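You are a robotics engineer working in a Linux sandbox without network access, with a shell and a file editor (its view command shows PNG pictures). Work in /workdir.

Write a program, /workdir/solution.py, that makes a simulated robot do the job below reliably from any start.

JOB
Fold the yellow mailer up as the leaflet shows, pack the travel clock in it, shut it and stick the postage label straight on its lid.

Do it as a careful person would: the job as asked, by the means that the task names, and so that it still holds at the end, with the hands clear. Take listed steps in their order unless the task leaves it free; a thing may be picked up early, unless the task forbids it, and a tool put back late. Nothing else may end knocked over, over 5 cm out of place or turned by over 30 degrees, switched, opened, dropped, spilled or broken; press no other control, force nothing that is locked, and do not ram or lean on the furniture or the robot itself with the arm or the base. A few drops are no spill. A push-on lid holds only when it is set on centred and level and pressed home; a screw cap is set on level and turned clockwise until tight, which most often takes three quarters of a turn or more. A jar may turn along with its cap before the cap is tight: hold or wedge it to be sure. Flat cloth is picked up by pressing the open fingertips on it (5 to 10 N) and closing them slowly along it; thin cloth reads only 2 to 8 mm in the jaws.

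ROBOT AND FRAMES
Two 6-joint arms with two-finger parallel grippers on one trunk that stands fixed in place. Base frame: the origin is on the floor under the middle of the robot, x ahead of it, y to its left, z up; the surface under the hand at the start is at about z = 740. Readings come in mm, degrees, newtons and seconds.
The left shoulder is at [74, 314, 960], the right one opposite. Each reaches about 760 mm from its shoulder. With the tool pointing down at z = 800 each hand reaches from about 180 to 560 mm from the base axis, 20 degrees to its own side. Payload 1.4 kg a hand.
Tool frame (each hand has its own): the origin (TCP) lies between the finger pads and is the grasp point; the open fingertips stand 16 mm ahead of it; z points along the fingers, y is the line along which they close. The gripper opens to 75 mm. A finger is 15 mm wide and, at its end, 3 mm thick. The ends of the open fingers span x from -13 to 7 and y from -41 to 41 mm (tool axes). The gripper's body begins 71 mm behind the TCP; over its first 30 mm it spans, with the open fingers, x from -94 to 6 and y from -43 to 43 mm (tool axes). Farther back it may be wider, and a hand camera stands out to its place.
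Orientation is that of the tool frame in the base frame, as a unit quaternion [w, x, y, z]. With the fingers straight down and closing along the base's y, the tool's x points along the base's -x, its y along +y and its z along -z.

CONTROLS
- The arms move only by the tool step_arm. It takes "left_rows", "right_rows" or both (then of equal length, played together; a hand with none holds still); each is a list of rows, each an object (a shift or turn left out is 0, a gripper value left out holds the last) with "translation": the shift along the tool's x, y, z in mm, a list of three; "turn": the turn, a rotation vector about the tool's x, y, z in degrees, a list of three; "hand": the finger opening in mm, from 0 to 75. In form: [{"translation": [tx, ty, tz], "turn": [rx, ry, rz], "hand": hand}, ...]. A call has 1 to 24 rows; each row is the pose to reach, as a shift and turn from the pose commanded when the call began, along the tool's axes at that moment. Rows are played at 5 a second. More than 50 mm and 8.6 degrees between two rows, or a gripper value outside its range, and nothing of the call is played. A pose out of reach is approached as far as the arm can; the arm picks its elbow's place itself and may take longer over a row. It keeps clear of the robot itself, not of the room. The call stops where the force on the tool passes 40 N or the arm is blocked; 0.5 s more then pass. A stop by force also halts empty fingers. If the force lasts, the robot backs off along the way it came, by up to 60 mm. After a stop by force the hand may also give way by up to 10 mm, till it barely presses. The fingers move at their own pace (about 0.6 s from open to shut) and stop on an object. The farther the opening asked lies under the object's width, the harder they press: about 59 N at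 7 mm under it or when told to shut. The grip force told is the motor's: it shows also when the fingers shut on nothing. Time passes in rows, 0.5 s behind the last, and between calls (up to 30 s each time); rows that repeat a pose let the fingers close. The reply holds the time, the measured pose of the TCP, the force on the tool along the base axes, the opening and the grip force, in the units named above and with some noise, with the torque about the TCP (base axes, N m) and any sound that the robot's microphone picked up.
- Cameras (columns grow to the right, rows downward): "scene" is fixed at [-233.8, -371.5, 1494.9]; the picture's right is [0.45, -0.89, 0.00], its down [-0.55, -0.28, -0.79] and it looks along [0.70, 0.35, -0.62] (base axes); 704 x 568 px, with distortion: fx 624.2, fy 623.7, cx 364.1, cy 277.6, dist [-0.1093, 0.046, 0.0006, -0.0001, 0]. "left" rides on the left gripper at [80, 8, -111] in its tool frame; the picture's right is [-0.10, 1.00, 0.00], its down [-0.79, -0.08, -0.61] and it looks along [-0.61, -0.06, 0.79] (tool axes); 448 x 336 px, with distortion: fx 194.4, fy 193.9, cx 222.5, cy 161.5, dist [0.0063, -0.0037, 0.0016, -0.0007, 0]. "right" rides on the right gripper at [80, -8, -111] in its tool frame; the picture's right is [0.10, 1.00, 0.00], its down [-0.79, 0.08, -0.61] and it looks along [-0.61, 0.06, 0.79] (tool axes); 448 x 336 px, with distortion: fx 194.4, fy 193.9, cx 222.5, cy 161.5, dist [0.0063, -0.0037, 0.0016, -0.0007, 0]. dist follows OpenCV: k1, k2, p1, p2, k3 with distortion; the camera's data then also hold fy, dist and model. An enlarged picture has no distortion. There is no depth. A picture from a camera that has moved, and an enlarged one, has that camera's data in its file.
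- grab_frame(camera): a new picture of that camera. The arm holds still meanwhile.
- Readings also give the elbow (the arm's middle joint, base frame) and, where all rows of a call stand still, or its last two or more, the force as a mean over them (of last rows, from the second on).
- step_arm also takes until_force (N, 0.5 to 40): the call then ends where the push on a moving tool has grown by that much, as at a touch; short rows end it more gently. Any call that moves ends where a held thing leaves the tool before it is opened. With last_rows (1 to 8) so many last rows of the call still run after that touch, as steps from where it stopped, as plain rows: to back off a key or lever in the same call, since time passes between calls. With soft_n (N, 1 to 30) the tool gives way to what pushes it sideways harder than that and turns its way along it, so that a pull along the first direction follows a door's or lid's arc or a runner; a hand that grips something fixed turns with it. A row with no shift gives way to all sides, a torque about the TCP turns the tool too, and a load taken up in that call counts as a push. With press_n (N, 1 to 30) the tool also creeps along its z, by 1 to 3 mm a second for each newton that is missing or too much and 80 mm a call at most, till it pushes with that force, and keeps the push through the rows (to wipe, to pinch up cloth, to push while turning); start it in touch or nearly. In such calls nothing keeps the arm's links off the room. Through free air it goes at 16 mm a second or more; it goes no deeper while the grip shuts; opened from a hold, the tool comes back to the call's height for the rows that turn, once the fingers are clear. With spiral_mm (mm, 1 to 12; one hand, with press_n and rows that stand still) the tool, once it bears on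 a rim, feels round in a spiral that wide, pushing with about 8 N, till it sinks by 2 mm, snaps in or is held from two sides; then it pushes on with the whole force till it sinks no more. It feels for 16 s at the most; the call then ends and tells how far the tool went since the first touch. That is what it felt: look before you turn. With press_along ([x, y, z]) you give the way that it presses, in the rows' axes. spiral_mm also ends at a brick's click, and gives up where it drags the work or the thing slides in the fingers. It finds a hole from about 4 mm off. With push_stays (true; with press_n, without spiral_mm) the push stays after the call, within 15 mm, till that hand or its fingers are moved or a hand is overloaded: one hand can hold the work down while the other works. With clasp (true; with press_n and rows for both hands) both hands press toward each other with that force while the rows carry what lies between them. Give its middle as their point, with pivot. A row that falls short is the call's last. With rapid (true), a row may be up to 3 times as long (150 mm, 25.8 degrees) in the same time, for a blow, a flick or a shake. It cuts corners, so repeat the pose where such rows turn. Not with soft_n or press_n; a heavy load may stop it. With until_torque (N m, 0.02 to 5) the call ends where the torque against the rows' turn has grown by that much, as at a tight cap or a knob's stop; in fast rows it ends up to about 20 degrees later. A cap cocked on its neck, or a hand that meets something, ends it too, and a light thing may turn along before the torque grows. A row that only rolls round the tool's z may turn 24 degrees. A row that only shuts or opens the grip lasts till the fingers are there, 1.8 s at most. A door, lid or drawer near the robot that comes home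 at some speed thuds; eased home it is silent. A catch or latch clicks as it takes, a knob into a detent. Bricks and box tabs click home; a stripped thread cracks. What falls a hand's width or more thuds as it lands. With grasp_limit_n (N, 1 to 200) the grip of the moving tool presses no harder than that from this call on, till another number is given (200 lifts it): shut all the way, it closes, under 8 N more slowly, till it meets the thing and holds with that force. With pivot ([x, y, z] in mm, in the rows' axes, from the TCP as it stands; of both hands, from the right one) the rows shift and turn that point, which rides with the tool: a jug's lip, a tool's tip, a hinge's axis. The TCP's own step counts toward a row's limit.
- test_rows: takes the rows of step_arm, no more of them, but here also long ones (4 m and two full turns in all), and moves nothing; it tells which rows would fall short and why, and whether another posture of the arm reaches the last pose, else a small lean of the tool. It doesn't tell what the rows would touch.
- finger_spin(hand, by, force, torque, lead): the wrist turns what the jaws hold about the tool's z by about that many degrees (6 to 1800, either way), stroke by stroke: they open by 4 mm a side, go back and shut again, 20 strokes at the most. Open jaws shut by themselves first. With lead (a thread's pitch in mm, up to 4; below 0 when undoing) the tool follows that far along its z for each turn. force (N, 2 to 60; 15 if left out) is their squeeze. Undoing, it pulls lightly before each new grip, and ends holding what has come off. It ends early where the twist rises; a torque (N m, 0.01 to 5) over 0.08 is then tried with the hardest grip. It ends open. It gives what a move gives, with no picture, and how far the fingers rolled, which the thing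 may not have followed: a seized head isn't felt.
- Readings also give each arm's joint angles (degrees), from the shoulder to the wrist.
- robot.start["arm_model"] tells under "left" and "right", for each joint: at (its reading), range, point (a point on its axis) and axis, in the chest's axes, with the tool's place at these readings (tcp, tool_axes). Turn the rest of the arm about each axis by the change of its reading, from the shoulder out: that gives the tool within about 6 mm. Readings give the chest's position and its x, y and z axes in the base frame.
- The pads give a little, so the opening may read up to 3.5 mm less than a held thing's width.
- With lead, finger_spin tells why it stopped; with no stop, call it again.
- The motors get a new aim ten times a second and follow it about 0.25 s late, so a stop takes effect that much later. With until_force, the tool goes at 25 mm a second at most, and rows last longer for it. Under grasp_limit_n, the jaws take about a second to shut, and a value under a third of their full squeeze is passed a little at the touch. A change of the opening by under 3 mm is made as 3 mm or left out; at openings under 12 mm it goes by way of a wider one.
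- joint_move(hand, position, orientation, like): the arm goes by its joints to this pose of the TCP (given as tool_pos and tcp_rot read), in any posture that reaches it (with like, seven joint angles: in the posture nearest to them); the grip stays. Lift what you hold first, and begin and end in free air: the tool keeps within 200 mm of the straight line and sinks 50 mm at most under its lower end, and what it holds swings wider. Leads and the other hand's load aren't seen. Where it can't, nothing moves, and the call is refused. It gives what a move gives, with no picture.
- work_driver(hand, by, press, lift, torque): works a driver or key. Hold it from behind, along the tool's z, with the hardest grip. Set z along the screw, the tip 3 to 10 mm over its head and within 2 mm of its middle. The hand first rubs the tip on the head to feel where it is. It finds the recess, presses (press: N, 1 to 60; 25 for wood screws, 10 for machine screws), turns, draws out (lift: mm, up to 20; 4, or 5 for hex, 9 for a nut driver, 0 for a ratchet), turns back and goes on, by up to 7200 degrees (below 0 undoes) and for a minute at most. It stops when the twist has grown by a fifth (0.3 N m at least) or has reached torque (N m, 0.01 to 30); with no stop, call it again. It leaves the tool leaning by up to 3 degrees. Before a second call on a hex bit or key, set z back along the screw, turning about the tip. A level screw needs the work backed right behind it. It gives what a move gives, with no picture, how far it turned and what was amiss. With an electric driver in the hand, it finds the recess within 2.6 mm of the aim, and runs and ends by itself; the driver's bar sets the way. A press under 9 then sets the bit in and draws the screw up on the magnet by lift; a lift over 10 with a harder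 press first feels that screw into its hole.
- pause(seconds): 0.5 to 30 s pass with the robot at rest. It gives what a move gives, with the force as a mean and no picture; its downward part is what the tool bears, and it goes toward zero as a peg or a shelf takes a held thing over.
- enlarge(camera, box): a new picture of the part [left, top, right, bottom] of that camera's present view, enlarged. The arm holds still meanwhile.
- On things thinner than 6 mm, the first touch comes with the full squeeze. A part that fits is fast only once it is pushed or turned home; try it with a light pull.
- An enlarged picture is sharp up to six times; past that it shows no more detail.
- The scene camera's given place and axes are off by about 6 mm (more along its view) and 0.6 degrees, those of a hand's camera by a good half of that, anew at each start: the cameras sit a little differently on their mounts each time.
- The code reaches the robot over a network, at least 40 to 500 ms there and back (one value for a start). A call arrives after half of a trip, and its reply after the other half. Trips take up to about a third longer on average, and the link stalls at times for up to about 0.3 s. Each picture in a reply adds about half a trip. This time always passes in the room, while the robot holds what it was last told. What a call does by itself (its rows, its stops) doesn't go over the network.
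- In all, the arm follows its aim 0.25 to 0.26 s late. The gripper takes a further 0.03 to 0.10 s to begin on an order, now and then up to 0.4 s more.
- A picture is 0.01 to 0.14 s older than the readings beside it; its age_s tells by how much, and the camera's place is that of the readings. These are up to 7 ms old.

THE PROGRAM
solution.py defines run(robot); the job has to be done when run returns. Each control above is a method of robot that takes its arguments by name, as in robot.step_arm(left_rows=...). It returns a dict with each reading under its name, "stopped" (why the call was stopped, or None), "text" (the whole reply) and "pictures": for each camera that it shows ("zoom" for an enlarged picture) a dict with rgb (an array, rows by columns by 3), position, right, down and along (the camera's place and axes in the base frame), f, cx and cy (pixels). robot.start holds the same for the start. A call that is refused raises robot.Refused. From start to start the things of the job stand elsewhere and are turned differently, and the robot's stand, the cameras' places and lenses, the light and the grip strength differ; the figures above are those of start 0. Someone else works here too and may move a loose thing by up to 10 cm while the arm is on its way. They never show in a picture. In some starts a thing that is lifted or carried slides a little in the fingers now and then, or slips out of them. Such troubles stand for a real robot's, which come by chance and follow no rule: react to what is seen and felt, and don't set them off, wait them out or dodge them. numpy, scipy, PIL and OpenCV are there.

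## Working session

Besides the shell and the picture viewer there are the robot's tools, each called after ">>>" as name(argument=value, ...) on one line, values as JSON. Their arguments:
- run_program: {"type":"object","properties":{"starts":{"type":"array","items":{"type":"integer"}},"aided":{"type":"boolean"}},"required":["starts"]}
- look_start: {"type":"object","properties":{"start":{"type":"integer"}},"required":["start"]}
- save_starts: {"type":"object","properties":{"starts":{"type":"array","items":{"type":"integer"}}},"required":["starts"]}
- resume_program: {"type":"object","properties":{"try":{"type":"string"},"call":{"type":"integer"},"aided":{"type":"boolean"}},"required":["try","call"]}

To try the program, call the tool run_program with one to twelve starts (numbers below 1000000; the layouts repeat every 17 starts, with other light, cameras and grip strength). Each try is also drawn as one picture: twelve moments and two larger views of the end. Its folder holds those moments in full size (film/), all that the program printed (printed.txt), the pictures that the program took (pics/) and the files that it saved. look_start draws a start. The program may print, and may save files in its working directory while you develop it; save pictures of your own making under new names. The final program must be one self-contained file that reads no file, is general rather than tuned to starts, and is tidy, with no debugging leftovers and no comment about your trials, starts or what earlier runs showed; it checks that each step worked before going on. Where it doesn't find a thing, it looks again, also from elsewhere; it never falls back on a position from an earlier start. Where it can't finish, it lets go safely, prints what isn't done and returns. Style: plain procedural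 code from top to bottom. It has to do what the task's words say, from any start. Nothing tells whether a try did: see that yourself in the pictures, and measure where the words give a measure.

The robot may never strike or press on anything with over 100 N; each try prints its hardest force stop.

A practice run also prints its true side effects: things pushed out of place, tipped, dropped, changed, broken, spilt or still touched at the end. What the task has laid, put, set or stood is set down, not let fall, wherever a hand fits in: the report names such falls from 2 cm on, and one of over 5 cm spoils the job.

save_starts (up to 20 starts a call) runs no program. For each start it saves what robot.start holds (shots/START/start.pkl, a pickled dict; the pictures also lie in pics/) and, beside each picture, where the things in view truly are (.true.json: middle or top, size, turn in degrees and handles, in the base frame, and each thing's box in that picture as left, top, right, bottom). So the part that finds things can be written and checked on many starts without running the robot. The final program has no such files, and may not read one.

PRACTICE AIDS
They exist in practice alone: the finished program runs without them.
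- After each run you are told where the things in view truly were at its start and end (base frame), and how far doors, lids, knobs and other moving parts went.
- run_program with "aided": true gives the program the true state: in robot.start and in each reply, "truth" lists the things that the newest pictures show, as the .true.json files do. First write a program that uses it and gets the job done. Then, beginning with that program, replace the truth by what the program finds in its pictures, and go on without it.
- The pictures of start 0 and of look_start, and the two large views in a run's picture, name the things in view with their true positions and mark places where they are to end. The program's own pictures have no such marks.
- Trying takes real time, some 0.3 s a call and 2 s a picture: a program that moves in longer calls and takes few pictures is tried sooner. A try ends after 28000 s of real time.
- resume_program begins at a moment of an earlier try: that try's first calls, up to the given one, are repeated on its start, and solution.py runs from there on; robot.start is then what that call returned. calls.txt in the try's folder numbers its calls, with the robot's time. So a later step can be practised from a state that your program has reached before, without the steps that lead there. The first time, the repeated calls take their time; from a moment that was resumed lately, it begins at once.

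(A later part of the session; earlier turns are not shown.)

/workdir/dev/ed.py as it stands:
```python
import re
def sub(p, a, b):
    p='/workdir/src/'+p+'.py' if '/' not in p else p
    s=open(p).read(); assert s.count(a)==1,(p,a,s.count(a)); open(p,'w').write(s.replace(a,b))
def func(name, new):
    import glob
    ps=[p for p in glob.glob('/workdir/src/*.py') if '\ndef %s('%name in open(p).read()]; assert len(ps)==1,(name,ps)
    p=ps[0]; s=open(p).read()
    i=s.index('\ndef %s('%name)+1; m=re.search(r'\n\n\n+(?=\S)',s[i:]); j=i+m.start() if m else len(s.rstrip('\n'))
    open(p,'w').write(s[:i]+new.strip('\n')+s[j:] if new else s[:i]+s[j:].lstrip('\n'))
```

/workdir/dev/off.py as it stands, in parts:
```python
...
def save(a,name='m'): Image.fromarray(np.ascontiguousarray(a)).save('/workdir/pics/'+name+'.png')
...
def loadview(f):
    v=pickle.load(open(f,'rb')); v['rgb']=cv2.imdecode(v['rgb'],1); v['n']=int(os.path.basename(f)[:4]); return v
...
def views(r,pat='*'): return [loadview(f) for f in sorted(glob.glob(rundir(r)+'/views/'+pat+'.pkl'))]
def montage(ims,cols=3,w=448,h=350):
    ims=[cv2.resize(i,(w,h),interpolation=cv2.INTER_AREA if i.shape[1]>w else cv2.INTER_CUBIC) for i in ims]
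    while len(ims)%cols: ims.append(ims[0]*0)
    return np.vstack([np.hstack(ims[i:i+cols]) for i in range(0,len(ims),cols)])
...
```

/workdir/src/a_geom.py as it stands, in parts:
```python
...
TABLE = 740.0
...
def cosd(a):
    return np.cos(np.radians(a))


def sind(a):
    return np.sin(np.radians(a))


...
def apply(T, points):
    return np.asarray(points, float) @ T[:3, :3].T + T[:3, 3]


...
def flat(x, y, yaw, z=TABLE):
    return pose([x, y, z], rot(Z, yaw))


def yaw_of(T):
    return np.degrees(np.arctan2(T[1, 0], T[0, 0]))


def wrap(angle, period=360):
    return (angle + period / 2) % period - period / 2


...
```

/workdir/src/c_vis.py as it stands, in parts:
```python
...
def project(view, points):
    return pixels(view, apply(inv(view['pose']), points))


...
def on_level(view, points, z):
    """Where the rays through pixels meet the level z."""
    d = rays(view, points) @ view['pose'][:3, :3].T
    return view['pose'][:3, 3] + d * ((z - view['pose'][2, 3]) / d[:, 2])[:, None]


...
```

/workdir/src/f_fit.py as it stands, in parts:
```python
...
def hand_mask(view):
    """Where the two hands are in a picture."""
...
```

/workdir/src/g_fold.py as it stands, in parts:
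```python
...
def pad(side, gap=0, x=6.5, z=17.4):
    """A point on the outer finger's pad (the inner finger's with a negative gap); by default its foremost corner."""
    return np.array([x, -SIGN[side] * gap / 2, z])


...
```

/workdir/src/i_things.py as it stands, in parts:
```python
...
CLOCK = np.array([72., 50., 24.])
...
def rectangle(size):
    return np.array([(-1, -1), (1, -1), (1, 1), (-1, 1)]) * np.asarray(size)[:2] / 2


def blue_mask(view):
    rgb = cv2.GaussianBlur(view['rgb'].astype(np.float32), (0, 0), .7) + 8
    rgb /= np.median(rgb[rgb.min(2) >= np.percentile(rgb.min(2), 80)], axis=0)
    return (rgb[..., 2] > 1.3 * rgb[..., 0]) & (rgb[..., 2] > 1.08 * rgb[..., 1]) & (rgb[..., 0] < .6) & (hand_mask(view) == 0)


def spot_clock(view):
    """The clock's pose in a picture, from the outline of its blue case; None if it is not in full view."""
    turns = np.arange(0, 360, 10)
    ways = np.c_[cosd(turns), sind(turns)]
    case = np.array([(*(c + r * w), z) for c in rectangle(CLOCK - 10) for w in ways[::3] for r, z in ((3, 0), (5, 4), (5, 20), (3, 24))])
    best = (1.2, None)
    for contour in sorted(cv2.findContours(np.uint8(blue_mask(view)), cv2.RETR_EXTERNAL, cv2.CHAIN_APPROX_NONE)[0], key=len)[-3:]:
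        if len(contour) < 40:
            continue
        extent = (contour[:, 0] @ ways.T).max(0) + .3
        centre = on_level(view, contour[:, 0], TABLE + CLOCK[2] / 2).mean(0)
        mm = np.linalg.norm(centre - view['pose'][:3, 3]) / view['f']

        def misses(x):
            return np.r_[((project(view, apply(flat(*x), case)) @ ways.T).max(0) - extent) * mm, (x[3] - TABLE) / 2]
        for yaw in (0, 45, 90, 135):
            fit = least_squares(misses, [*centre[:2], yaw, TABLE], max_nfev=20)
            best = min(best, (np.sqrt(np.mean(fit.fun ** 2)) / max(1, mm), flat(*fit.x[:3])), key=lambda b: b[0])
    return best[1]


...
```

```bash
cd /workdir && cat dev/off.py | head -40; python3 - <<'E'
import sys; sys.path.insert(0,'/workdir/dev')
from off import *
ims=[]
for r,ns in (('82_3',(315,317,328)),('82_6',(329,331,340))):
    for v in views(r,'*left'):
        if v['n'] in ns:
            im=v['rgb'].copy(); m=np.uint8(blue_mask(v))
            cv2.drawContours(im,cv2.findContours(m,cv2.RETR_EXTERNAL,cv2.CHAIN_APPROX_NONE)[0],-1,(255,0,0),1)
            cv2.drawContours(im,cv2.findContours(hand_mask(v),cv2.RETR_EXTERNAL,cv2.CHAIN_APPROX_NONE)[0],-1,(0,255,0),1)
            C=spot_clock(v); print(r,v['n'],None if C is None else (C[:3,3],yaw_of(C)), v['truth'].get('travel clock',{}).get('centre'))
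            ims.append(im[::-1,::-1].copy())
save(montage(ims,3,448,336))
E
```

```text
import glob,pickle,types,os,sys,time
for _f in sorted(glob.glob('/workdir/src/[a-y]_*.py')): exec(compile(open(_f).read(),_f,'exec'))
from PIL import Image
np.set_printoptions(suppress=True,precision=2,linewidth=200)
note=print
def keep(v): pass
def heard(): pass
def save(a,name='m'): Image.fromarray(np.ascontiguousarray(a)).save('/workdir/pics/'+name+'.png')
def start(s):
    st=pickle.load(open('/workdir/shots/%d/start.pkl'%(s%17),'rb')); begin(types.SimpleNamespace(start=st)); return st
def loadview(f):
    v=pickle.load(open(f,'rb')); v['rgb']=cv2.imdecode(v['rgb'],1); v['n']=int(os.path.basename(f)[:4]); return v
def rundir(r):
    if r in ('-',None): return sorted(glob.glob('/workdir/runs/*'))[-1]
    a=str(r).split('_'); return sorted(glob.glob('/workdir/runs/%03d_*%s'%(int(a[0]),'start'+a[1] if len(a)>1 else '')) or glob.glob('/workdir/runs/%03d_*start%s_*'%(int(a[0]),a[1])))[0]
def views(r,pat='*'): return [loadview(f) for f in sorted(glob.glob(rundir(r)+'/views/'+pat+'.pkl'))]
def montage(ims,cols=3,w=448,h=350):
    ims=[cv2.resize(i,(w,h),interpolation=cv2.INTER_AREA if i.shape[1]>w else cv2.INTER_CUBIC) for i in ims]
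    while len(ims)%cols: ims.append(ims[0]*0)
    return np.vstack([np.hstack(ims[i:i+cols]) for i in range(0,len(ims),cols)])
def fitted(score,stray,D): print('  fit %.2f s%.3f'%(score,stray),D[:2,3].round(),{sh(n):round(a) for n,a in S['angles'].items() if a and n not in S['locked']})
def overlay(v,M=None,angles=None,k=2):
    M=S['M'] if M is None else M; angles=S['angles'] if angles is None else angles
    if 'tint' not in v: prepare(v)
    im=cv2.resize(v['rgb'],None,fx=k,fy=k,interpolation=cv2.INTER_CUBIC)
    c,f,q,n,o=shown_edges(v,M,angles)
    for p,b in zip(q,o): cv2.circle(im,tuple(np.int32((p+.5)*k)),1,(255,0,0) if b else (0,0,255),-1)
    cs=cv2.findContours(v['hands'],cv2.RETR_LIST,cv2.CHAIN_APPROX_SIMPLE)[0]
    cv2.polylines(im,[c*k for c in cs],True,(0,200,0),1)
    return im if v['name']=='scene' else im[::-1,::-1].copy()
TRUE = {'front': 'front wall', 'back': 'back wall', 'lid': 'lid', 'tuck': 'tuck flap'}
for _s in ('left', 'right'):
    for _n, _k in (('outer wall', 'outer'), ('wall top', 'top'), ('inner wall', 'inner'), ('front ear',) * 2, ('back ear',) * 2, ('lid wing', 'wing')):
        TRUE[_s + ' ' + _k] = _s + ' ' + _n
def tr(v): return {n:v['truth']['yellow mailer '+t]['now'] for n,t in TRUE.items() if 'yellow mailer '+t in v['truth']}
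def sh(n): return ''.join(w[0] for w in n.split()) if ' ' in n else n[0].upper()
82_3 315 (array([379.19, 432.88, 740.  ]), np.float64(29.71476314258957)) [386.0, 424.0, 752.0]
82_3 317 None [386.0, 424.0, 752.0]
82_3 328 (array([379.94, 432.51, 740.  ]), np.float64(30.768240398263632)) [386.0, 424.0, 752.0]
82_6 329 (array([357.42, 454.94, 740.  ]), np.float64(-43.34421346396282)) [341.0, 452.0, 752.0]
82_6 331 None [341.0, 452.0, 752.0]
82_6 340 (array([355.68, 445.59, 740.  ]), np.float64(135.36888822046836)) [341.0, 452.0, 752.0]
```

View /workdir/pics/m.png

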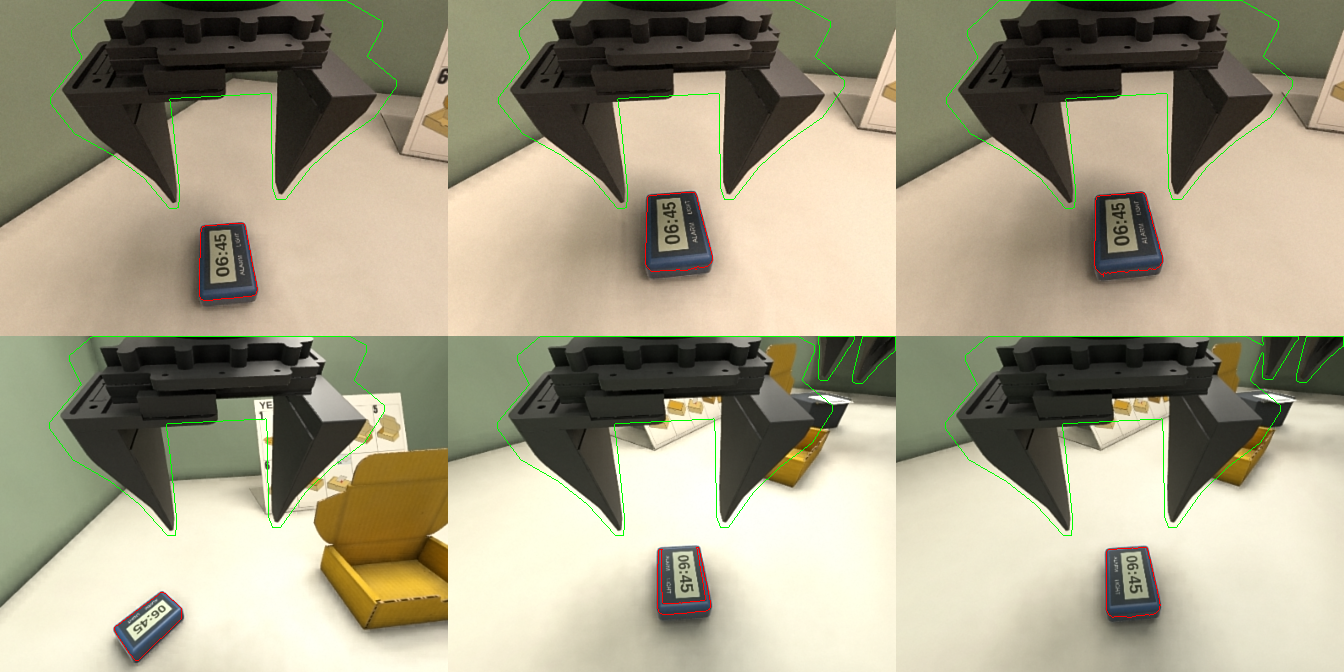

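```bash
cd /workdir && cat > /tmp/clk.py <<'E'
import sys; sys.path.insert(0,'/workdir/dev')
from off import *
import off
def new_mask(view,dark=.5,k=1.0):
    rgb = cv2.GaussianBlur(view['rgb'].astype(np.float32), (0, 0), .7) + 8
    plain = rgb[rgb.max(2) < 255]
    rgb /= np.median(plain[plain.min(1) >= np.percentile(plain.min(1), 80)], axis=0)
    r, g, b = rgb.transpose(2, 0, 1)
    dark = (r < dark) & (b > k * g) & (hand_mask(view) == 0)
    blue = cv2.erode(np.uint8(dark & (b > 1.3 * r) & (b > 1.08 * g)), np.ones((2, 2)))
    return dark & (cv2.dilate(blue, np.ones((19, 19))) > 0)
def resid(view,mask):
    turns = np.arange(0, 360, 10)
    ways = np.c_[cosd(turns), sind(turns)]
    case = np.array([(*(c + r * w), z) for c in rectangle(CLOCK - 10) for w in ways[::3] for r, z in ((3, 0), (5, 4), (5, 20), (3, 24))])
    best = (9, np.zeros(4))
    for contour in sorted(cv2.findContours(np.uint8(mask), cv2.RETR_EXTERNAL, cv2.CHAIN_APPROX_NONE)[0], key=len)[-3:]:
        if len(contour) < 40: continue
        extent = (contour[:, 0] @ ways.T).max(0) + .3
        centre = on_level(view, contour[:, 0], TABLE + CLOCK[2] / 2).mean(0)
        mm = np.linalg.norm(centre - view['pose'][:3, 3]) / view['f']
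        def misses(x):
            return np.r_[((project(view, apply(flat(*x), case)) @ ways.T).max(0) - extent) * mm, (x[3] - TABLE) / 2]
        for yaw in (0, 45, 90, 135):
            fit = least_squares(misses, [*centre[:2], yaw, TABLE], max_nfev=20)
            best = min(best, (np.sqrt(np.mean(fit.fun ** 2)) / max(1, mm), fit.x), key=lambda b: b[0])
    return best
def job(f):
    v=loadview(f); t=v['truth'].get('travel clock')
    if not t or t['centre'][1]<240: return
    q=project(v,np.array(t['centre'],float))
    if not(40<q[0]<408 and 40<q[1]<170): return
    out=[resid(v,m) for m in (blue_mask(v),new_mask(v),new_mask(v,.55,.98),new_mask(v,.45,1.0))]
    return f,np.array([[o[0],o[1][3]-740,wrap(o[1][2]-t['yaw'],180),np.hypot(*(o[1][:2]-t['centre'][:2]))] for o in out])
if __name__=='__main__':
    from multiprocessing import Pool
    fs=[f for r in (75,76,77,78,79,82) for f in sorted(glob.glob('/workdir/runs/%03d_*/views/*left.pkl'%r))]
    R=[r for r in Pool(4).map(job,fs,8) if r]
    A=np.array([r[1] for r in R]); print(len(fs),len(A))
    ok=(A[:,:,0]<1.2).any(1); print(ok.sum())
    for k in range(A.shape[1]): print(k,(A[ok,k,0]<1.2).sum(),np.percentile(A[ok,k,0],[50,90,97]),'z',np.percentile(A[ok,k,1],[5,50,95]),'yaw',np.percentile(np.abs(A[ok,k,2]),[50,90,97]))
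    for f,a in R:
        if a[0,0]<1.2 and a[1,0]>1.0: print(f,a[:,0])
E
nproc; time python3 /tmp/clk.py
```

```text
2
920 218
199
0 194 [0.77 1.04 1.15] z [-19.94 -11.27  -4.8 ] yaw [0.81 2.81 3.99]
1 192 [0.48 0.82 1.21] z [-9.75 -4.6   3.68] yaw [0.95 2.06 3.38]
2 179 [0.61 1.2  1.62] z [-5.99 -1.05  6.81] yaw [1.03 2.84 3.39]
3 194 [0.53 0.79 1.11] z [-14.45  -7.13   0.62] yaw [0.92 1.93 3.09]
/workdir/runs/076_start10/views/0048_left.pkl [0.58 1.29 1.83 0.82]
/workdir/runs/076_start10/views/0050_left.pkl [0.51 1.47 1.59 0.87]
/workdir/runs/079_start0/views/0325_left.pkl [0.78 1.04 1.41 0.75]
/workdir/runs/079_start10/views/0048_left.pkl [0.72 1.47 1.89 0.78]
/workdir/runs/079_start10/views/0050_left.pkl [0.66 1.45 1.71 1.04]
/workdir/runs/079_start10/views/0369_left.pkl [0.86 1.69 1.76 1.33]
/workdir/runs/079_start10/views/0371_left.pkl [0.73 1.63 1.62 1.53]
/workdir/runs/082_start2/views/0327_left.pkl [0.81 1.12 1.42 1.15]
/workdir/runs/082_start4/views/0009_left.pkl [0.99 1.09 1.51 1.03]
/workdir/runs/082_start5/views/0039_left.pkl [0.64 1.15 1.07 5.34]
real	0m24.214s
user	0m46.180s
sys	0m1.369s
```

```bash
cd /workdir && cat > /tmp/clk2.py <<'E'
exec(open('/tmp/clk.py').read().split("if __name__")[0])
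ims=[]
for f in ['076_start10/views/0050','079_start10/views/0369','079_start10/views/0371','082_start2/views/0327','082_start4/views/0009','082_start5/views/0039','079_start0/views/0325','082_start3/views/0317']:
    v=loadview('/workdir/runs/'+f+'_left.pkl'); q=np.int32(project(v,np.array(v['truth']['travel clock']['centre'],float)))
    im=cv2.resize(v['rgb'],None,fx=3,fy=3,interpolation=cv2.INTER_CUBIC)
    for m,c in ((blue_mask(v),(255,0,0)),(new_mask(v),(0,255,0))):
        cv2.drawContours(im,cv2.findContours(cv2.resize(np.uint8(m),None,fx=3,fy=3,interpolation=0),cv2.RETR_EXTERNAL,cv2.CHAIN_APPROX_NONE)[0],-1,c,1)
    im=np.pad(im,((200,200),(200,200),(0,0)))[q[1]*3+20:q[1]*3+380,q[0]*3+20:q[0]*3+380]
    ims.append(im[::-1,::-1].copy())
save(montage(ims,4,300,300))
E
python3 /tmp/clk2.py
```

```text
(no output)
```

View /workdir/pics/m.png

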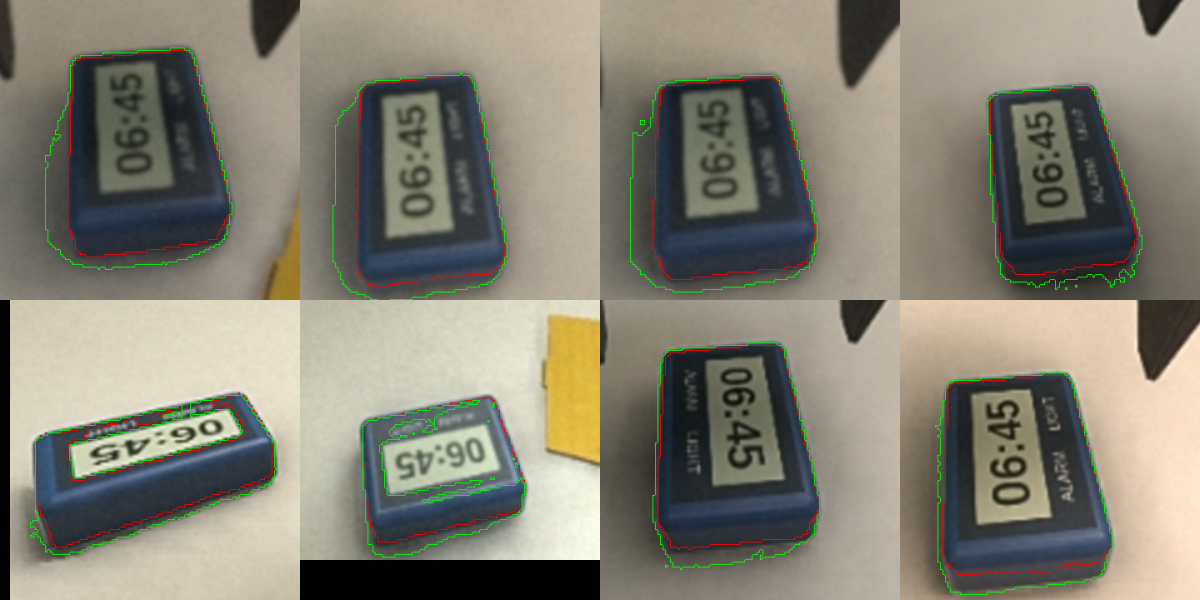

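```bash
cd /workdir && python3 - <<'E'
s=open('/tmp/clk.py').read()
a=s.index('def new_mask'); b=s.index('def resid')
s=s[:a]+'''def new_mask(view,k1=1.3,k2=1.08):
    rgb = cv2.GaussianBlur(view['rgb'].astype(np.float32), (0, 0), .7) + 8
    plain = rgb[rgb.max(2) < 258]
    rgb /= np.median(plain[plain.min(1) >= np.percentile(plain.min(1), 80)], axis=0)
    return (rgb[..., 2] > k1 * rgb[..., 0]) & (rgb[..., 2] > k2 * rgb[..., 1]) & (rgb[..., 0] < .6) & (hand_mask(view) == 0)
'''+s[b:]
s=s.replace('def resid(view,mask):','def resid(view,mask,prof=((3, 0), (5, 4), (5, 20), (3, 24)),close=1):').replace('for r, z in ((3, 0), (5, 4), (5, 20), (3, 24))])','for r, z in prof])\n    mask=cv2.morphologyEx(np.uint8(mask),cv2.MORPH_CLOSE,np.ones((close,close)))')
s=s.replace("out=[resid(v,m) for m in (blue_mask(v),new_mask(v),new_mask(v,.55,.98),new_mask(v,.45,1.0))]","P=((4.5,9),(4.5,20),(2,24)); Q=((4.5,6),(4.5,20),(2,24)); out=[resid(v,blue_mask(v)),resid(v,blue_mask(v),P,5),resid(v,new_mask(v),P,5),resid(v,new_mask(v,1.22,1.07),P,5),resid(v,new_mask(v,1.22,1.07),Q,5),resid(v,new_mask(v,1.17,1.06),Q,5)]")
s=s.replace("a[0,0]<1.2 and a[1,0]>1.0","a[:,0].min()<1.2 and a[3,0]>.9")
open('/tmp/clk.py','w').write(s)
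E
time python3 /tmp/clk.py
```

```text
920 218
200
0 194 [0.77 1.05 1.15] z [-20.46 -11.28  -4.83] yaw [0.82 2.82 3.98]
1 197 [0.51 0.77 0.93] z [-12.96  -4.18   1.54] yaw [0.73 2.36 3.25]
2 198 [0.51 0.77 0.91] z [-12.73  -4.14   1.54] yaw [0.71 2.36 3.25]
3 200 [0.43 0.6  0.88] z [-8.76 -1.42  4.35] yaw [0.87 2.32 3.2 ]
4 199 [0.44 0.63 0.69] z [-10.94  -3.07   2.4 ] yaw [0.84 2.21 3.54]
5 199 [0.37 0.58 0.65] z [-8.87 -1.42  4.3 ] yaw [0.79 2.24 3.24]
/workdir/runs/076_start1/views/0195_left.pkl [0.64 0.85 0.85 0.9  0.69 0.58]
/workdir/runs/079_start1/views/0068_left.pkl [0.89 0.93 0.93 0.98 0.76 0.81]
/workdir/runs/082_start2/views/0037_left.pkl [1.61 1.22 1.22 1.18 1.24 1.24]
/workdir/runs/082_start2/views/0323_left.pkl [1.57 1.09 1.09 1.07 1.17 0.84]
/workdir/runs/082_start4/views/0009_left.pkl [0.99 1.27 1.21 1.1  0.84 0.86]
/workdir/runs/082_start4/views/0234_left.pkl [1.08 1.12 1.12 0.92 0.8  0.57]
real	0m37.022s
user	1m10.624s
sys	0m2.279s
```

```bash
cd /workdir && python3 - <<'E'
import sys; sys.path.insert(0,'dev')
from ed import *
func('blue_mask','''
def blue_mask(view):
    rgb = cv2.GaussianBlur(view['rgb'].astype(np.float32), (0, 0), .7) + 8
    plain = rgb[rgb.max(2) < 258]
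    red, green, blue = np.moveaxis(rgb / np.median(plain[plain.min(1) >= np.percentile(plain.min(1), 80)], axis=0), 2, 0)
    mask = (blue > 1.19 * red) & (blue > 1.06 * green) & (red < .6) & (hand_mask(view) == 0)
    return cv2.morphologyEx(np.uint8(mask), cv2.MORPH_CLOSE, np.ones((5, 5)))
''')
sub('i_things',"((3, 0), (5, 4), (5, 20), (3, 24))","((4.5, 6), (4.5, 20), (2, 24))")
sub('i_things',"np.uint8(blue_mask(view))","blue_mask(view)")
E
./seg 82 5 399 446 140; echo; ./seg 82 6 404 467 140 | grep -E "T=|fit|=="
```

```text
#399 L(-164 -20 138) e(1 0 3) f(0 1 -2) o74.6 R(163 -21 133) e(-2 -1 -2) f(1 1 1) o75.0 |
#400 L(-82 24 105) e(-1 1 2) f(0 2 -2) o35.7 R(81 22 226) e(1 2 -4) f(1 1 1) o40.0 |
#401 L(-82 25 105) e(-2 2 2) f(0 -1 1) o2.0 M 382 90 742 y-90 t0 | lw=82
#402 R(30 54 166) e(0 2 -8) f(1 1 2) o40.0 M 382 90 741 y-89 t0 |
#403 R(30 52 164) e(0 0 -10) f(1 1 2) o2.0 M 384 89 742 y-88 t0 | T=-3
#404 L(-78 23 105) e(2 1 2) f(-1 0 0) o2.0 R(37 32 154) e(7 3 -3) f(0 -1 2) o2.0 M 379 85 742 y-91 t0 | T=70
#405 R(31 20 139) e(1 2 5) f(0 1 -6) o26.4 M 373 91 741 y-95 t0 | T=72 lw=86
#406 R(30 23 136) e(0 2 9) f(-1 2 -6) o30.9 M 374 91 742 y-95 t0 |
#407 R(30 25 136) e(0 4 8) f(0 0 -7) o30.9 |
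#408 R(30 26 135) e(0 4 8) f(0 0 -7) o30.9 |
#409 R(30 25 135) e(0 4 8) f(0 1 -8) o31.1 |
#410 R(30 25 133) e(0 4 6) f(0 0 -9) o31.3 |
#411 | T=74
#412 R(29 17 154) e(-1 -1 -5) f(2 -1 2) o40.0 M 367 96 742 y-100 t0 | T=43 lw=92
#413 R(164 -20 132) e(-1 0 -3) f(1 0 2) o40.0 |
#414 L(-77 24 105) e(-1 2 2) f(0 0 0) o2.0 M 377 95 741 y-94 t0 | lw=98
#415 L(-74 -18 129) e(0 2 -1) f(0 -4 3) o29.9 | lw=86
== bend_tuck 415 
#416 L(-114 -43 128) e(-1 0 1) f(0 1 -1) o74.8 R(113 -46 124) e(0 -2 -3) f(1 1 1) o75.0 |
 fit 0.97 s0.001 d(-4 -5 -5.2) T=43/43
== inspect 418 
#419 L(-165 -18 137) e(0 2 2) f(0 0 -1) o74.8 R(120 -30 124) e(0 -2 -3) f(1 1 1) o75.0 |
#420 R(44 -55 83) e(-1 -3 -2) f(1 1 1) o30.4 |
#421 R(46 -58 30) e(1 -7 -5) f(1 1 2) o2.6 M 373 95 742 y-95 t0 |
#422 R(58 -41 32) e(2 -6 -3) f(1 1 1) o2.6 M 383 88 743 y-90 t1 |
#423 L(-175 -20 137) e(0 2 2) f(0 0 -1) o74.8 R(71 -55 74) e(3 -4 -5) f(1 1 1) o30.4 M 384 88 741 y-90 t0 |
== slide_box 423 
#424 L(-113 -45 129) e(0 -1 2) f(1 1 -2) o74.8 R(113 -46 124) e(0 -2 -3) f(1 1 1) o75.0 | T=40
 fit 0.97 s0.001 d(-1 -5 0.3)
== inspect 426 
#427 L(-166 -20 136) e(-1 0 1) f(0 0 0) o74.8 R(164 -21 135) e(-1 -1 0) f(0 1 0) o75.0 |
#428 L(-79 22 105) e(2 0 2) f(1 3 -2) o35.9 R(81 21 225) e(1 1 -5) f(1 1 1) o40.0 |
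#429 L(-79 23 105) e(1 1 2) f(1 1 -1) o2.0 M 384 83 742 y-92 t0 | lw=83
#430 R(28 37 165) e(-2 1 -3) f(2 -1 2) o40.0 M 384 83 742 y-91 t0 |
#431 R(27 37 166) e(-3 1 -2) f(2 0 2) o2.0 M 385 82 742 y-91 t0 |
#432 L(-77 23 105) e(3 0 2) f(0 1 -1) o2.0 R(29 28 156) e(-1 0 -1) f(1 -1 2) o2.0 M 384 80 742 y-91 t0 | T=70
#433 R(28 19 140) e(-2 1 5) f(1 0 -6) o26.4 M 382 81 741 y-93 t0 | T=76
#434 R(28 23 137) e(-2 2 10) f(0 2 -6) o30.8 M 382 81 742 y-92 t0 |
#435 R(28 24 136) e(-2 3 9) f(0 1 -7) o30.8 |
#436 R(28 24 134) e(-2 2 7) f(0 1 -7) o30.8 | T=84
#437 R(28 24 126) e(-2 2 -1) f(1 -2 -6) o30.9 | T=110
#438 M 382 81 741 y-92 t0 |
#439 R(28 18 157) e(-2 0 -2) f(1 0 1) o39.6 M 382 82 741 y-93 t0 | T=64
#440 R(164 -21 132) e(-1 -1 -3) f(1 0 1) o39.6 M 382 82 742 y-93 t0 |
#441 L(-77 22 105) e(-2 0 2) f(0 2 -2) o2.0 M 391 83 741 y-86 t0 | lw=88
#442 L(-77 -21 129) e(-3 -1 -1) f(0 0 0) o29.9 | lw=86
== bend_tuck 442 
#443 L(-114 -43 126) e(0 1 0) f(0 0 1) o74.5 R(114 -44 123) e(0 -1 -3) f(1 1 2) o74.6 |
 fit 0.98 s0.000 d(4 8 3.8) T=65/64
== inspect 445 
#446 L(-165 -21 138) e(0 -1 3) f(0 1 -2) o74.5 R(119 -10 200) e(-1 0 -5) f(1 1 1) o74.6 |

#406 R(32 35 155) e(2 4 -2) f(1 -3 2) o2.3 M 367 94 742 y-91 t0 | T=70
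#407 R(29 22 140) e(-1 3 5) f(1 -1 -5) o26.2 M 361 97 741 y-94 t0 | T=73 lw=86
#411 R(30 27 135) e(0 4 7) f(0 0 -8) o31.2 | T=75
#414 R(30 21 154) e(0 0 -6) f(3 -2 3) o39.9 M 356 102 742 y-99 t0 | T=44 lw=91
== bend_tuck 417 
 fit 0.97 s0.004 d(-3 -5 -4.6) T=45/44
== inspect 420 
== slide_box 425 
#426 L(-113 -43 128) e(0 1 1) f(0 0 0) o74.9 R(112 -45 122) e(-1 -1 -5) f(2 0 2) o74.9 | T=42
 fit 0.98 s0.001 d(-2 -4 -0.3)
== inspect 428 
#434 R(29 33 155) e(-1 1 -2) f(2 -2 2) o1.9 M 367 94 742 y-91 t0 | T=69
#435 R(28 22 140) e(-2 1 4) f(0 0 -5) o26.2 M 363 96 741 y-94 t0 | T=73 lw=86
#442 R(29 23 155) e(-1 1 -5) f(3 -2 3) o39.9 M 360 98 742 y-96 t0 | T=44 lw=88
== bend_tuck 445 
 fit 0.96 s0.002 d(-1 -4 -3.0)
== inspect 448 
#454 R(29 32 156) e(-1 2 -1) f(1 -2 2) o1.9 M 364 92 742 y-93 t0 | T=70
#455 R(28 22 140) e(-2 2 4) f(1 -1 -5) o26.2 M 361 94 741 y-96 t0 | T=76
#459 R(28 25 131) e(-2 3 3) f(1 0 -8) o31.2 | T=94
#460 | T=101
#461 R(31 19 155) e(1 -1 -4) f(1 0 1) o39.9 M 359 96 742 y-97 t0 | T=58 lw=86
== bend_tuck 464 
 fit 0.93 s0.000 d(1 2 0.5) T=59/58
== inspect 467 
```

```bash
cd /workdir && ./seg 82 1 408 458 140; for s in 2 3; do awk '/== fold_wing right/{f=1} /== lower_lid/{f=0} f' runs/082_start$s/notes.txt | grep -oE " [TL]=[-0-9/]+|== [a-z_]+" | tr -d '\n'; echo; done
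```

```text
#408 R(27 51 174) e(-3 0 0) f(0 0 0) o39.9 M 387 46 742 y-88 t0 | 
#409 R(28 50 173) e(-2 -1 -1) f(0 0 0) o2.1 M 390 45 742 y-87 t0 | 
#410 L(-82 23 103) e(-1 1 1) f(0 -1 0) o2.1 R(29 28 159) e(-1 1 3) f(1 -1 0) o2.1 M 392 46 742 y-87 t1 | T=71 
#411 L(-81 21 102) e(-1 0 -1) f(0 0 0) o2.1 R(29 20 140) e(-1 3 6) f(1 -1 -6) o26.6 M 388 46 742 y-88 t0 | T=76 
#412 R(29 24 138) e(-1 4 11) f(0 1 -6) o31.1 | 
#413 R(29 24 137) e(-1 4 10) f(0 0 -7) o31.1 | 
#414 R(29 24 134) e(-1 4 7) f(1 0 -7) o31.1 M 388 46 741 y-88 t0 | T=82 
#415 R(30 24 127) e(0 3 1) f(2 -2 -7) o31.1 M 388 46 742 y-88 t0 | T=103 
#416 R(35 20 111) e(5 -1 -16) f(2 -3 -4) o30.8 | T=134 
#417 R(34 13 150) e(4 -4 -8) f(0 0 1) o39.5 M 392 44 742 y-85 t0 | T=48 lw=79 
#418 R(164 -18 135) e(-1 2 0) f(0 0 0) o39.5 M 396 42 742 y-82 t0 | T=54 lw=76 
#419 L(-78 21 102) e(-3 0 -1) f(0 0 0) o2.1 M 401 44 742 y-79 t0 | lw=84 
#420 L(-76 -19 129) e(-2 2 0) f(0 -2 1) o30.1 M 401 44 741 y-80 t0 | 
== bend_tuck 420 
#421 L(-113 -44 125) e(1 -1 -2) f(-1 -1 2) o74.9 R(114 -43 128) e(1 0 1) f(-1 0 -1) o74.9 | 
 fit 0.94 s0.004 d(6 13 7.9) T=55/54
== inspect 423 
#424 L(-162 -21 131) e(3 -1 -4) f(-1 -1 3) o74.9 R(99 -70 127) e(0 0 1) f(0 0 -1) o74.9 | 
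#425 R(45 -51 85) e(0 0 0) f(0 0 0) o30.1 | 
#426 R(44 -52 34) e(-1 0 -1) f(0 0 0) o2.4 M 402 44 742 y-79 t0 | 
#427 R(22 -67 35) e(-1 3 0) f(0 0 0) o2.4 M 391 55 742 y-89 t0 | 
#428 L(-146 -34 131) e(2 -1 -4) f(-1 -1 3) o74.9 R(69 -50 77) e(1 1 -2) f(1 0 1) o30.4 M 391 55 741 y-89 t0 | 
== slide_box 428 
#429 L(-114 -44 127) e(0 0 1) f(0 0 -1) o74.9 R(113 -43 127) e(0 1 1) f(0 0 0) o74.5 | 
 fit 0.95 s0.001 d(0 4 -0.1)
== inspect 431 
#432 L(-166 -20 136) e(-1 0 1) f(0 0 -1) o74.9 R(119 -9 206) e(-1 1 1) f(0 0 0) o74.5 | 
#433 R(11 55 168) e(-3 -1 -3) f(1 0 1) o47.6 | 
#434 R(15 43 154) e(1 -6 -10) f(1 0 0) o47.6 | L=4 T=73 
#435 R(18 39 140) e(4 -4 -10) f(0 1 -3) o43.8 | T=99 
#436 R(23 30 126) e(9 -11 -16) f(0 1 -2) o37.8 | T=118 
#437 R(22 32 124) e(8 -8 -10) f(-1 1 -4) o25.9 M 389 55 741 y-90 t0 | T=132 
== fork_tuck 437 
#438 R(20 7 113) e(6 3 -6) f(0 -1 -4) o25.9 M 387 55 741 y-90 t0 | L=19 T=138 
#439 L(20 52 3) e(0 -5 -4) f(-1 0 1) o0.0 R(21 6 112) e(7 2 -6) f(0 -1 -4) o26.6 M 385 55 741 y-90 t0 | 
#440 L(18 53 -2) e(-2 -4 -2) f(0 0 -14) o0.0 M 384 54 741 y-90 t0 | 
#441 R(21 -2 106) e(7 5 -2) f(-1 -1 -4) o26.6 | L=25 T=140 
#442 R(20 -2 99) e(6 14 2) f(0 -1 -3) o27.3 | L=27 T=143 
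#443 R(20 -8 91) e(6 14 6) f(-1 0 -4) o27.6 | L=35 
#444 R(19 -12 84) e(5 15 10) f(-1 1 -5) o27.6 | L=42 lw=86 
#445 R(19 -12 76) e(5 16 14) f(-1 1 -5) o27.6 M 384 55 741 y-90 t0 | L=49 
#446 R(18 -15 72) e(4 15 13) f(-2 -2 -5) o31.8 | T=136 
#447 R(16 -15 76) e(2 20 19) f(-3 0 -7) o38.8 M 383 56 741 y-91 t0 | L=44 T=124 
#448 R(14 -13 74) e(0 28 20) f(-3 -2 -7) o45.5 M 383 57 741 y-91 t0 | L=38 T=116 
#449 R(11 -10 70) e(-3 35 18) f(-2 -3 -7) o49.3 M 380 58 741 y-91 t0 | L=34 T=121 
#450 R(12 -8 64) e(-2 38 14) f(-1 -4 -8) o49.3 M 379 58 741 y-91 t0 | T=130 
#451 R(18 -46 114) e(4 0 -6) f(0 0 2) o48.6 M 335 50 741 y-91 t0 | L=14 T=96 
#452 R(163 -20 136) e(-2 0 1) f(0 0 -1) o48.6 M 375 -59 743 y-107 t2 | T=82 
#453 L(19 70 29) e(-1 -2 -1) f(-1 0 0) o0.0 M 375 -60 743 y-107 t2 | 
#454 L(-166 -20 136) e(-1 0 1) f(0 0 -1) o0.0 M 376 -60 743 y-108 t1 | 
== lower_lid 454 
#455 L(-115 -44 128) e(-2 -1 1) f(0 0 -1) o74.9 R(115 -42 126) e(2 2 -1) f(0 -1 1) o74.5 M 374 -58 741 y-108 t0 | L=27 
 fit -1.27 s0.491 d(11 17 -20.7) L=100/27 T=102/81 lw=88/84 rw=88/86
 fit -1.31 s0.494 d(2 20 -20.9) L=59/27 T=94/81 lw=81/84 rw=83/86
 fit -1.26 s0.490 d(12 16 -20.4) L=100/27 T=102/81
 fit -1.27 s0.450 d(39 84 -51.3) L=80/27 T=30/81 lw=88/84 rw=88/86
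 fit -1.22 s0.449 d(23 71 -50.8) L=68/27 T=29/81 lw=81/84 rw=83/86
 fit -0.45 s0.244 d(113 27 23.7) L=73/27 T=102/81
#458 L(-126 -70 153) e(1 -2 -1) f(0 0 0) o74.9 R(128 -69 155) e(1 0 1) f(0 0 -1) o74.5 | 
 fit -1.32 s0.484 d(8 -5 14.6) L=51/26 T=43/81 lw=88/84 rw=88/86
 fit -1.35 s0.497 d(12 -3 12.5) L=50/26 T=39/81 lw=81/84 rw=83/86
 fit -1.39 s0.499 d(-2 1 8.7) L=48/26 T=54/81
 fit 0.95 s0.000 d(-19 -40 -42.8) L=25/26 T=81/81 lw=86/84
== inspect 460 
== fold_wing== inspect T=-3 T=70 T=74 T=76 T=83 T=99 T=56== bend_tuck T=56/56== inspect L=5 T=63 L=8 T=82 T=95 T=111== fork_tuck L=27 T=120 L=38 T=122 L=47 L=55 L=62 L=71 L=74 T=113 T=104 L=84 T=95 L=91 T=89
== fold_wing== inspect T=-2 T=70 T=75 T=80 T=101 T=104 T=60== bend_tuck T=60/59== inspect L=3 T=69 L=6 T=92 T=105 T=119== fork_tuck L=20 T=130 L=30 L=40 T=132 L=48 L=56 L=65 L=71 T=126 T=108 T=101 L=87 T=93 L=91 T=88
```

```bash
cd /workdir && ./seg 82 3 390 408 120; ./seg 82 2 397 409 120;  ./seg 82 1 496 510 120
```

```text
#390 R(18 52 167) e(4 -7 -3) f(1 0 1) o47.8 | !rshort=-9
#391 R(16 47 154) e(2 -4 -9) f(0 0 -1) o44.8 | L=3 T=69 !rshort=-7
#392 R(17 41 144) e(3 -6 -8) f(0 1 -4) o44.9 | L=6 T=92 
#393 R(17 35 139) e(3 -9 -4) f(0 1 -5) o38.0 | T=105 
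#394 R(18 33 134) e(4 -10 -1) f(0 1 -6) o27.2 | T=119 
== fork_tuck 394 
#395 R(16 7 117) e(2 3 -1) f(0 -1 -5) o27.6 M 395 68 741 y-88 t0 | B=92 L=20 T=130 
#396 L(19 55 5) e(-1 -2 -2) f(0 0 0) o0.0 | 
#397 L(19 56 -3) e(-1 -1 -3) f(0 0 -13) o0.0 M 395 67 741 y-88 t0 | 
#398 R(16 -3 109) e(2 4 0) f(0 0 -5) o27.6 | L=30 
#399 R(17 -10 98) e(3 6 1) f(0 0 -4) o27.6 | L=40 T=132 
#400 R(18 -15 88) e(4 8 4) f(-1 2 -5) o27.6 | L=48 rw=87 
#401 R(18 -18 78) e(4 9 5) f(0 1 -4) o27.7 M 398 68 741 y-88 t0 | L=56 lw=87 
#402 R(18 -21 67) e(4 8 5) f(0 2 -4) o28.9 | L=65 
#403 R(17 -25 60) e(3 4 1) f(0 -1 -2) o29.8 | L=71 T=126 
#404 R(16 -29 59) e(2 5 2) f(-1 -1 -3) o37.9 | T=108 
#405 R(15 -33 59) e(1 8 5) f(-1 -1 -5) o46.2 M 394 68 741 y-88 t0 | T=101 
#406 R(18 -41 49) e(4 4 -4) f(0 -1 -3) o50.3 M 388 66 741 y-88 t0 | L=87 T=93 
#407 R(19 -42 46) e(5 4 -4) f(0 -1 -6) o50.2 | L=91 T=88 
#408 R(15 -45 120) e(1 1 0) f(0 0 0) o50.2 | 
#397 R(12 31 136) e(-2 -9 2) f(1 2 -7) o27.5 | T=111
== fork_tuck 397 
#398 R(12 -1 116) e(-2 -5 -2) f(1 1 -5) o27.8 | B=92 L=27 T=120
#399 L(20 57 4) e(0 0 -3) f(0 0 0) o0.0 |
#400 L(18 54 -1) e(-2 -3 -1) f(0 0 -14) o0.0 |
#401 R(12 -10 105) e(-2 -3 -3) f(1 1 -4) o27.8 | L=38 T=122
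#402 R(13 -17 95) e(-1 -1 -2) f(1 2 -4) o27.8 | L=47 lw=87
#403 R(13 -21 84) e(-1 2 0) f(1 2 -3) o27.8 M 385 50 741 y-90 t0 | L=55
#404 R(13 -24 75) e(-1 2 2) f(0 3 -4) o28.2 | L=62 rw=88
#405 R(13 -28 63) e(-1 1 1) f(1 4 -3) o28.0 | L=71
#406 R(12 -30 58) e(-2 -1 -1) f(1 0 -2) o31.4 | L=74 T=113
#407 R(12 -32 59) e(-2 3 2) f(1 -1 -2) o38.1 M 384 51 741 y-90 t0 | T=104
#408 R(16 -44 49) e(2 -3 -5) f(1 0 -2) o46.2 M 379 48 741 y-91 t0 | L=84 T=95
#409 R(16 -47 46) e(2 -1 -7) f(1 0 -2) o50.2 | L=91 T=89
#496 R(18 -15 120) e(4 -2 -7) f(1 0 0) o47.6 | T=87 
#497 R(21 -11 113) e(7 0 -11) f(2 1 -1) o43.8 M 378 55 741 y-89 t0 | L=36 T=99 
#498 R(23 -8 106) e(9 0 -10) f(1 1 -2) o37.8 M 378 55 741 y-88 t0 | T=113 
#499 R(24 -6 100) e(10 0 -9) f(1 2 -2) o25.9 M 378 54 741 y-88 t0 | L=40 T=132 
== fork_tuck 499 
#500 R(24 -16 93) e(10 -9 -15) f(1 0 -1) o26.2 M 375 52 741 y-89 t0 | L=46 lw=87 
#501 R(24 -20 85) e(10 -4 -12) f(1 1 -2) o27.3 M 376 52 741 y-89 t0 | L=53 
#502 R(23 -22 76) e(9 1 -8) f(1 0 -2) o26.9 M 378 53 741 y-89 t0 | L=60 
#503 R(24 -24 68) e(10 3 -6) f(1 1 -2) o27.3 | L=67 
#504 R(23 -24 59) e(9 5 -3) f(0 2 -3) o28.0 | L=73 
#505 R(20 -28 55) e(6 1 -4) f(0 -1 -2) o30.8 M 378 55 741 y-89 t0 | L=75 T=125 
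#506 R(16 -32 58) e(2 2 1) f(0 0 -4) o38.1 M 376 58 741 y-89 t0 | L=73 T=111 
#507 R(15 -34 57) e(1 8 3) f(1 -1 -3) o46.2 M 373 58 741 y-89 t0 | T=104 
#508 R(14 -39 54) e(0 7 1) f(1 -1 -4) o50.4 M 368 58 741 y-90 t0 | L=79 T=98 rw=88 
#509 R(15 -39 50) e(1 7 0) f(0 -1 -7) o50.0 | L=85 T=94 
#510 R(10 -45 123) e(-4 1 3) f(1 1 0) o50.0 M 366 60 741 y-90 t0 | L=77 T=99 
```

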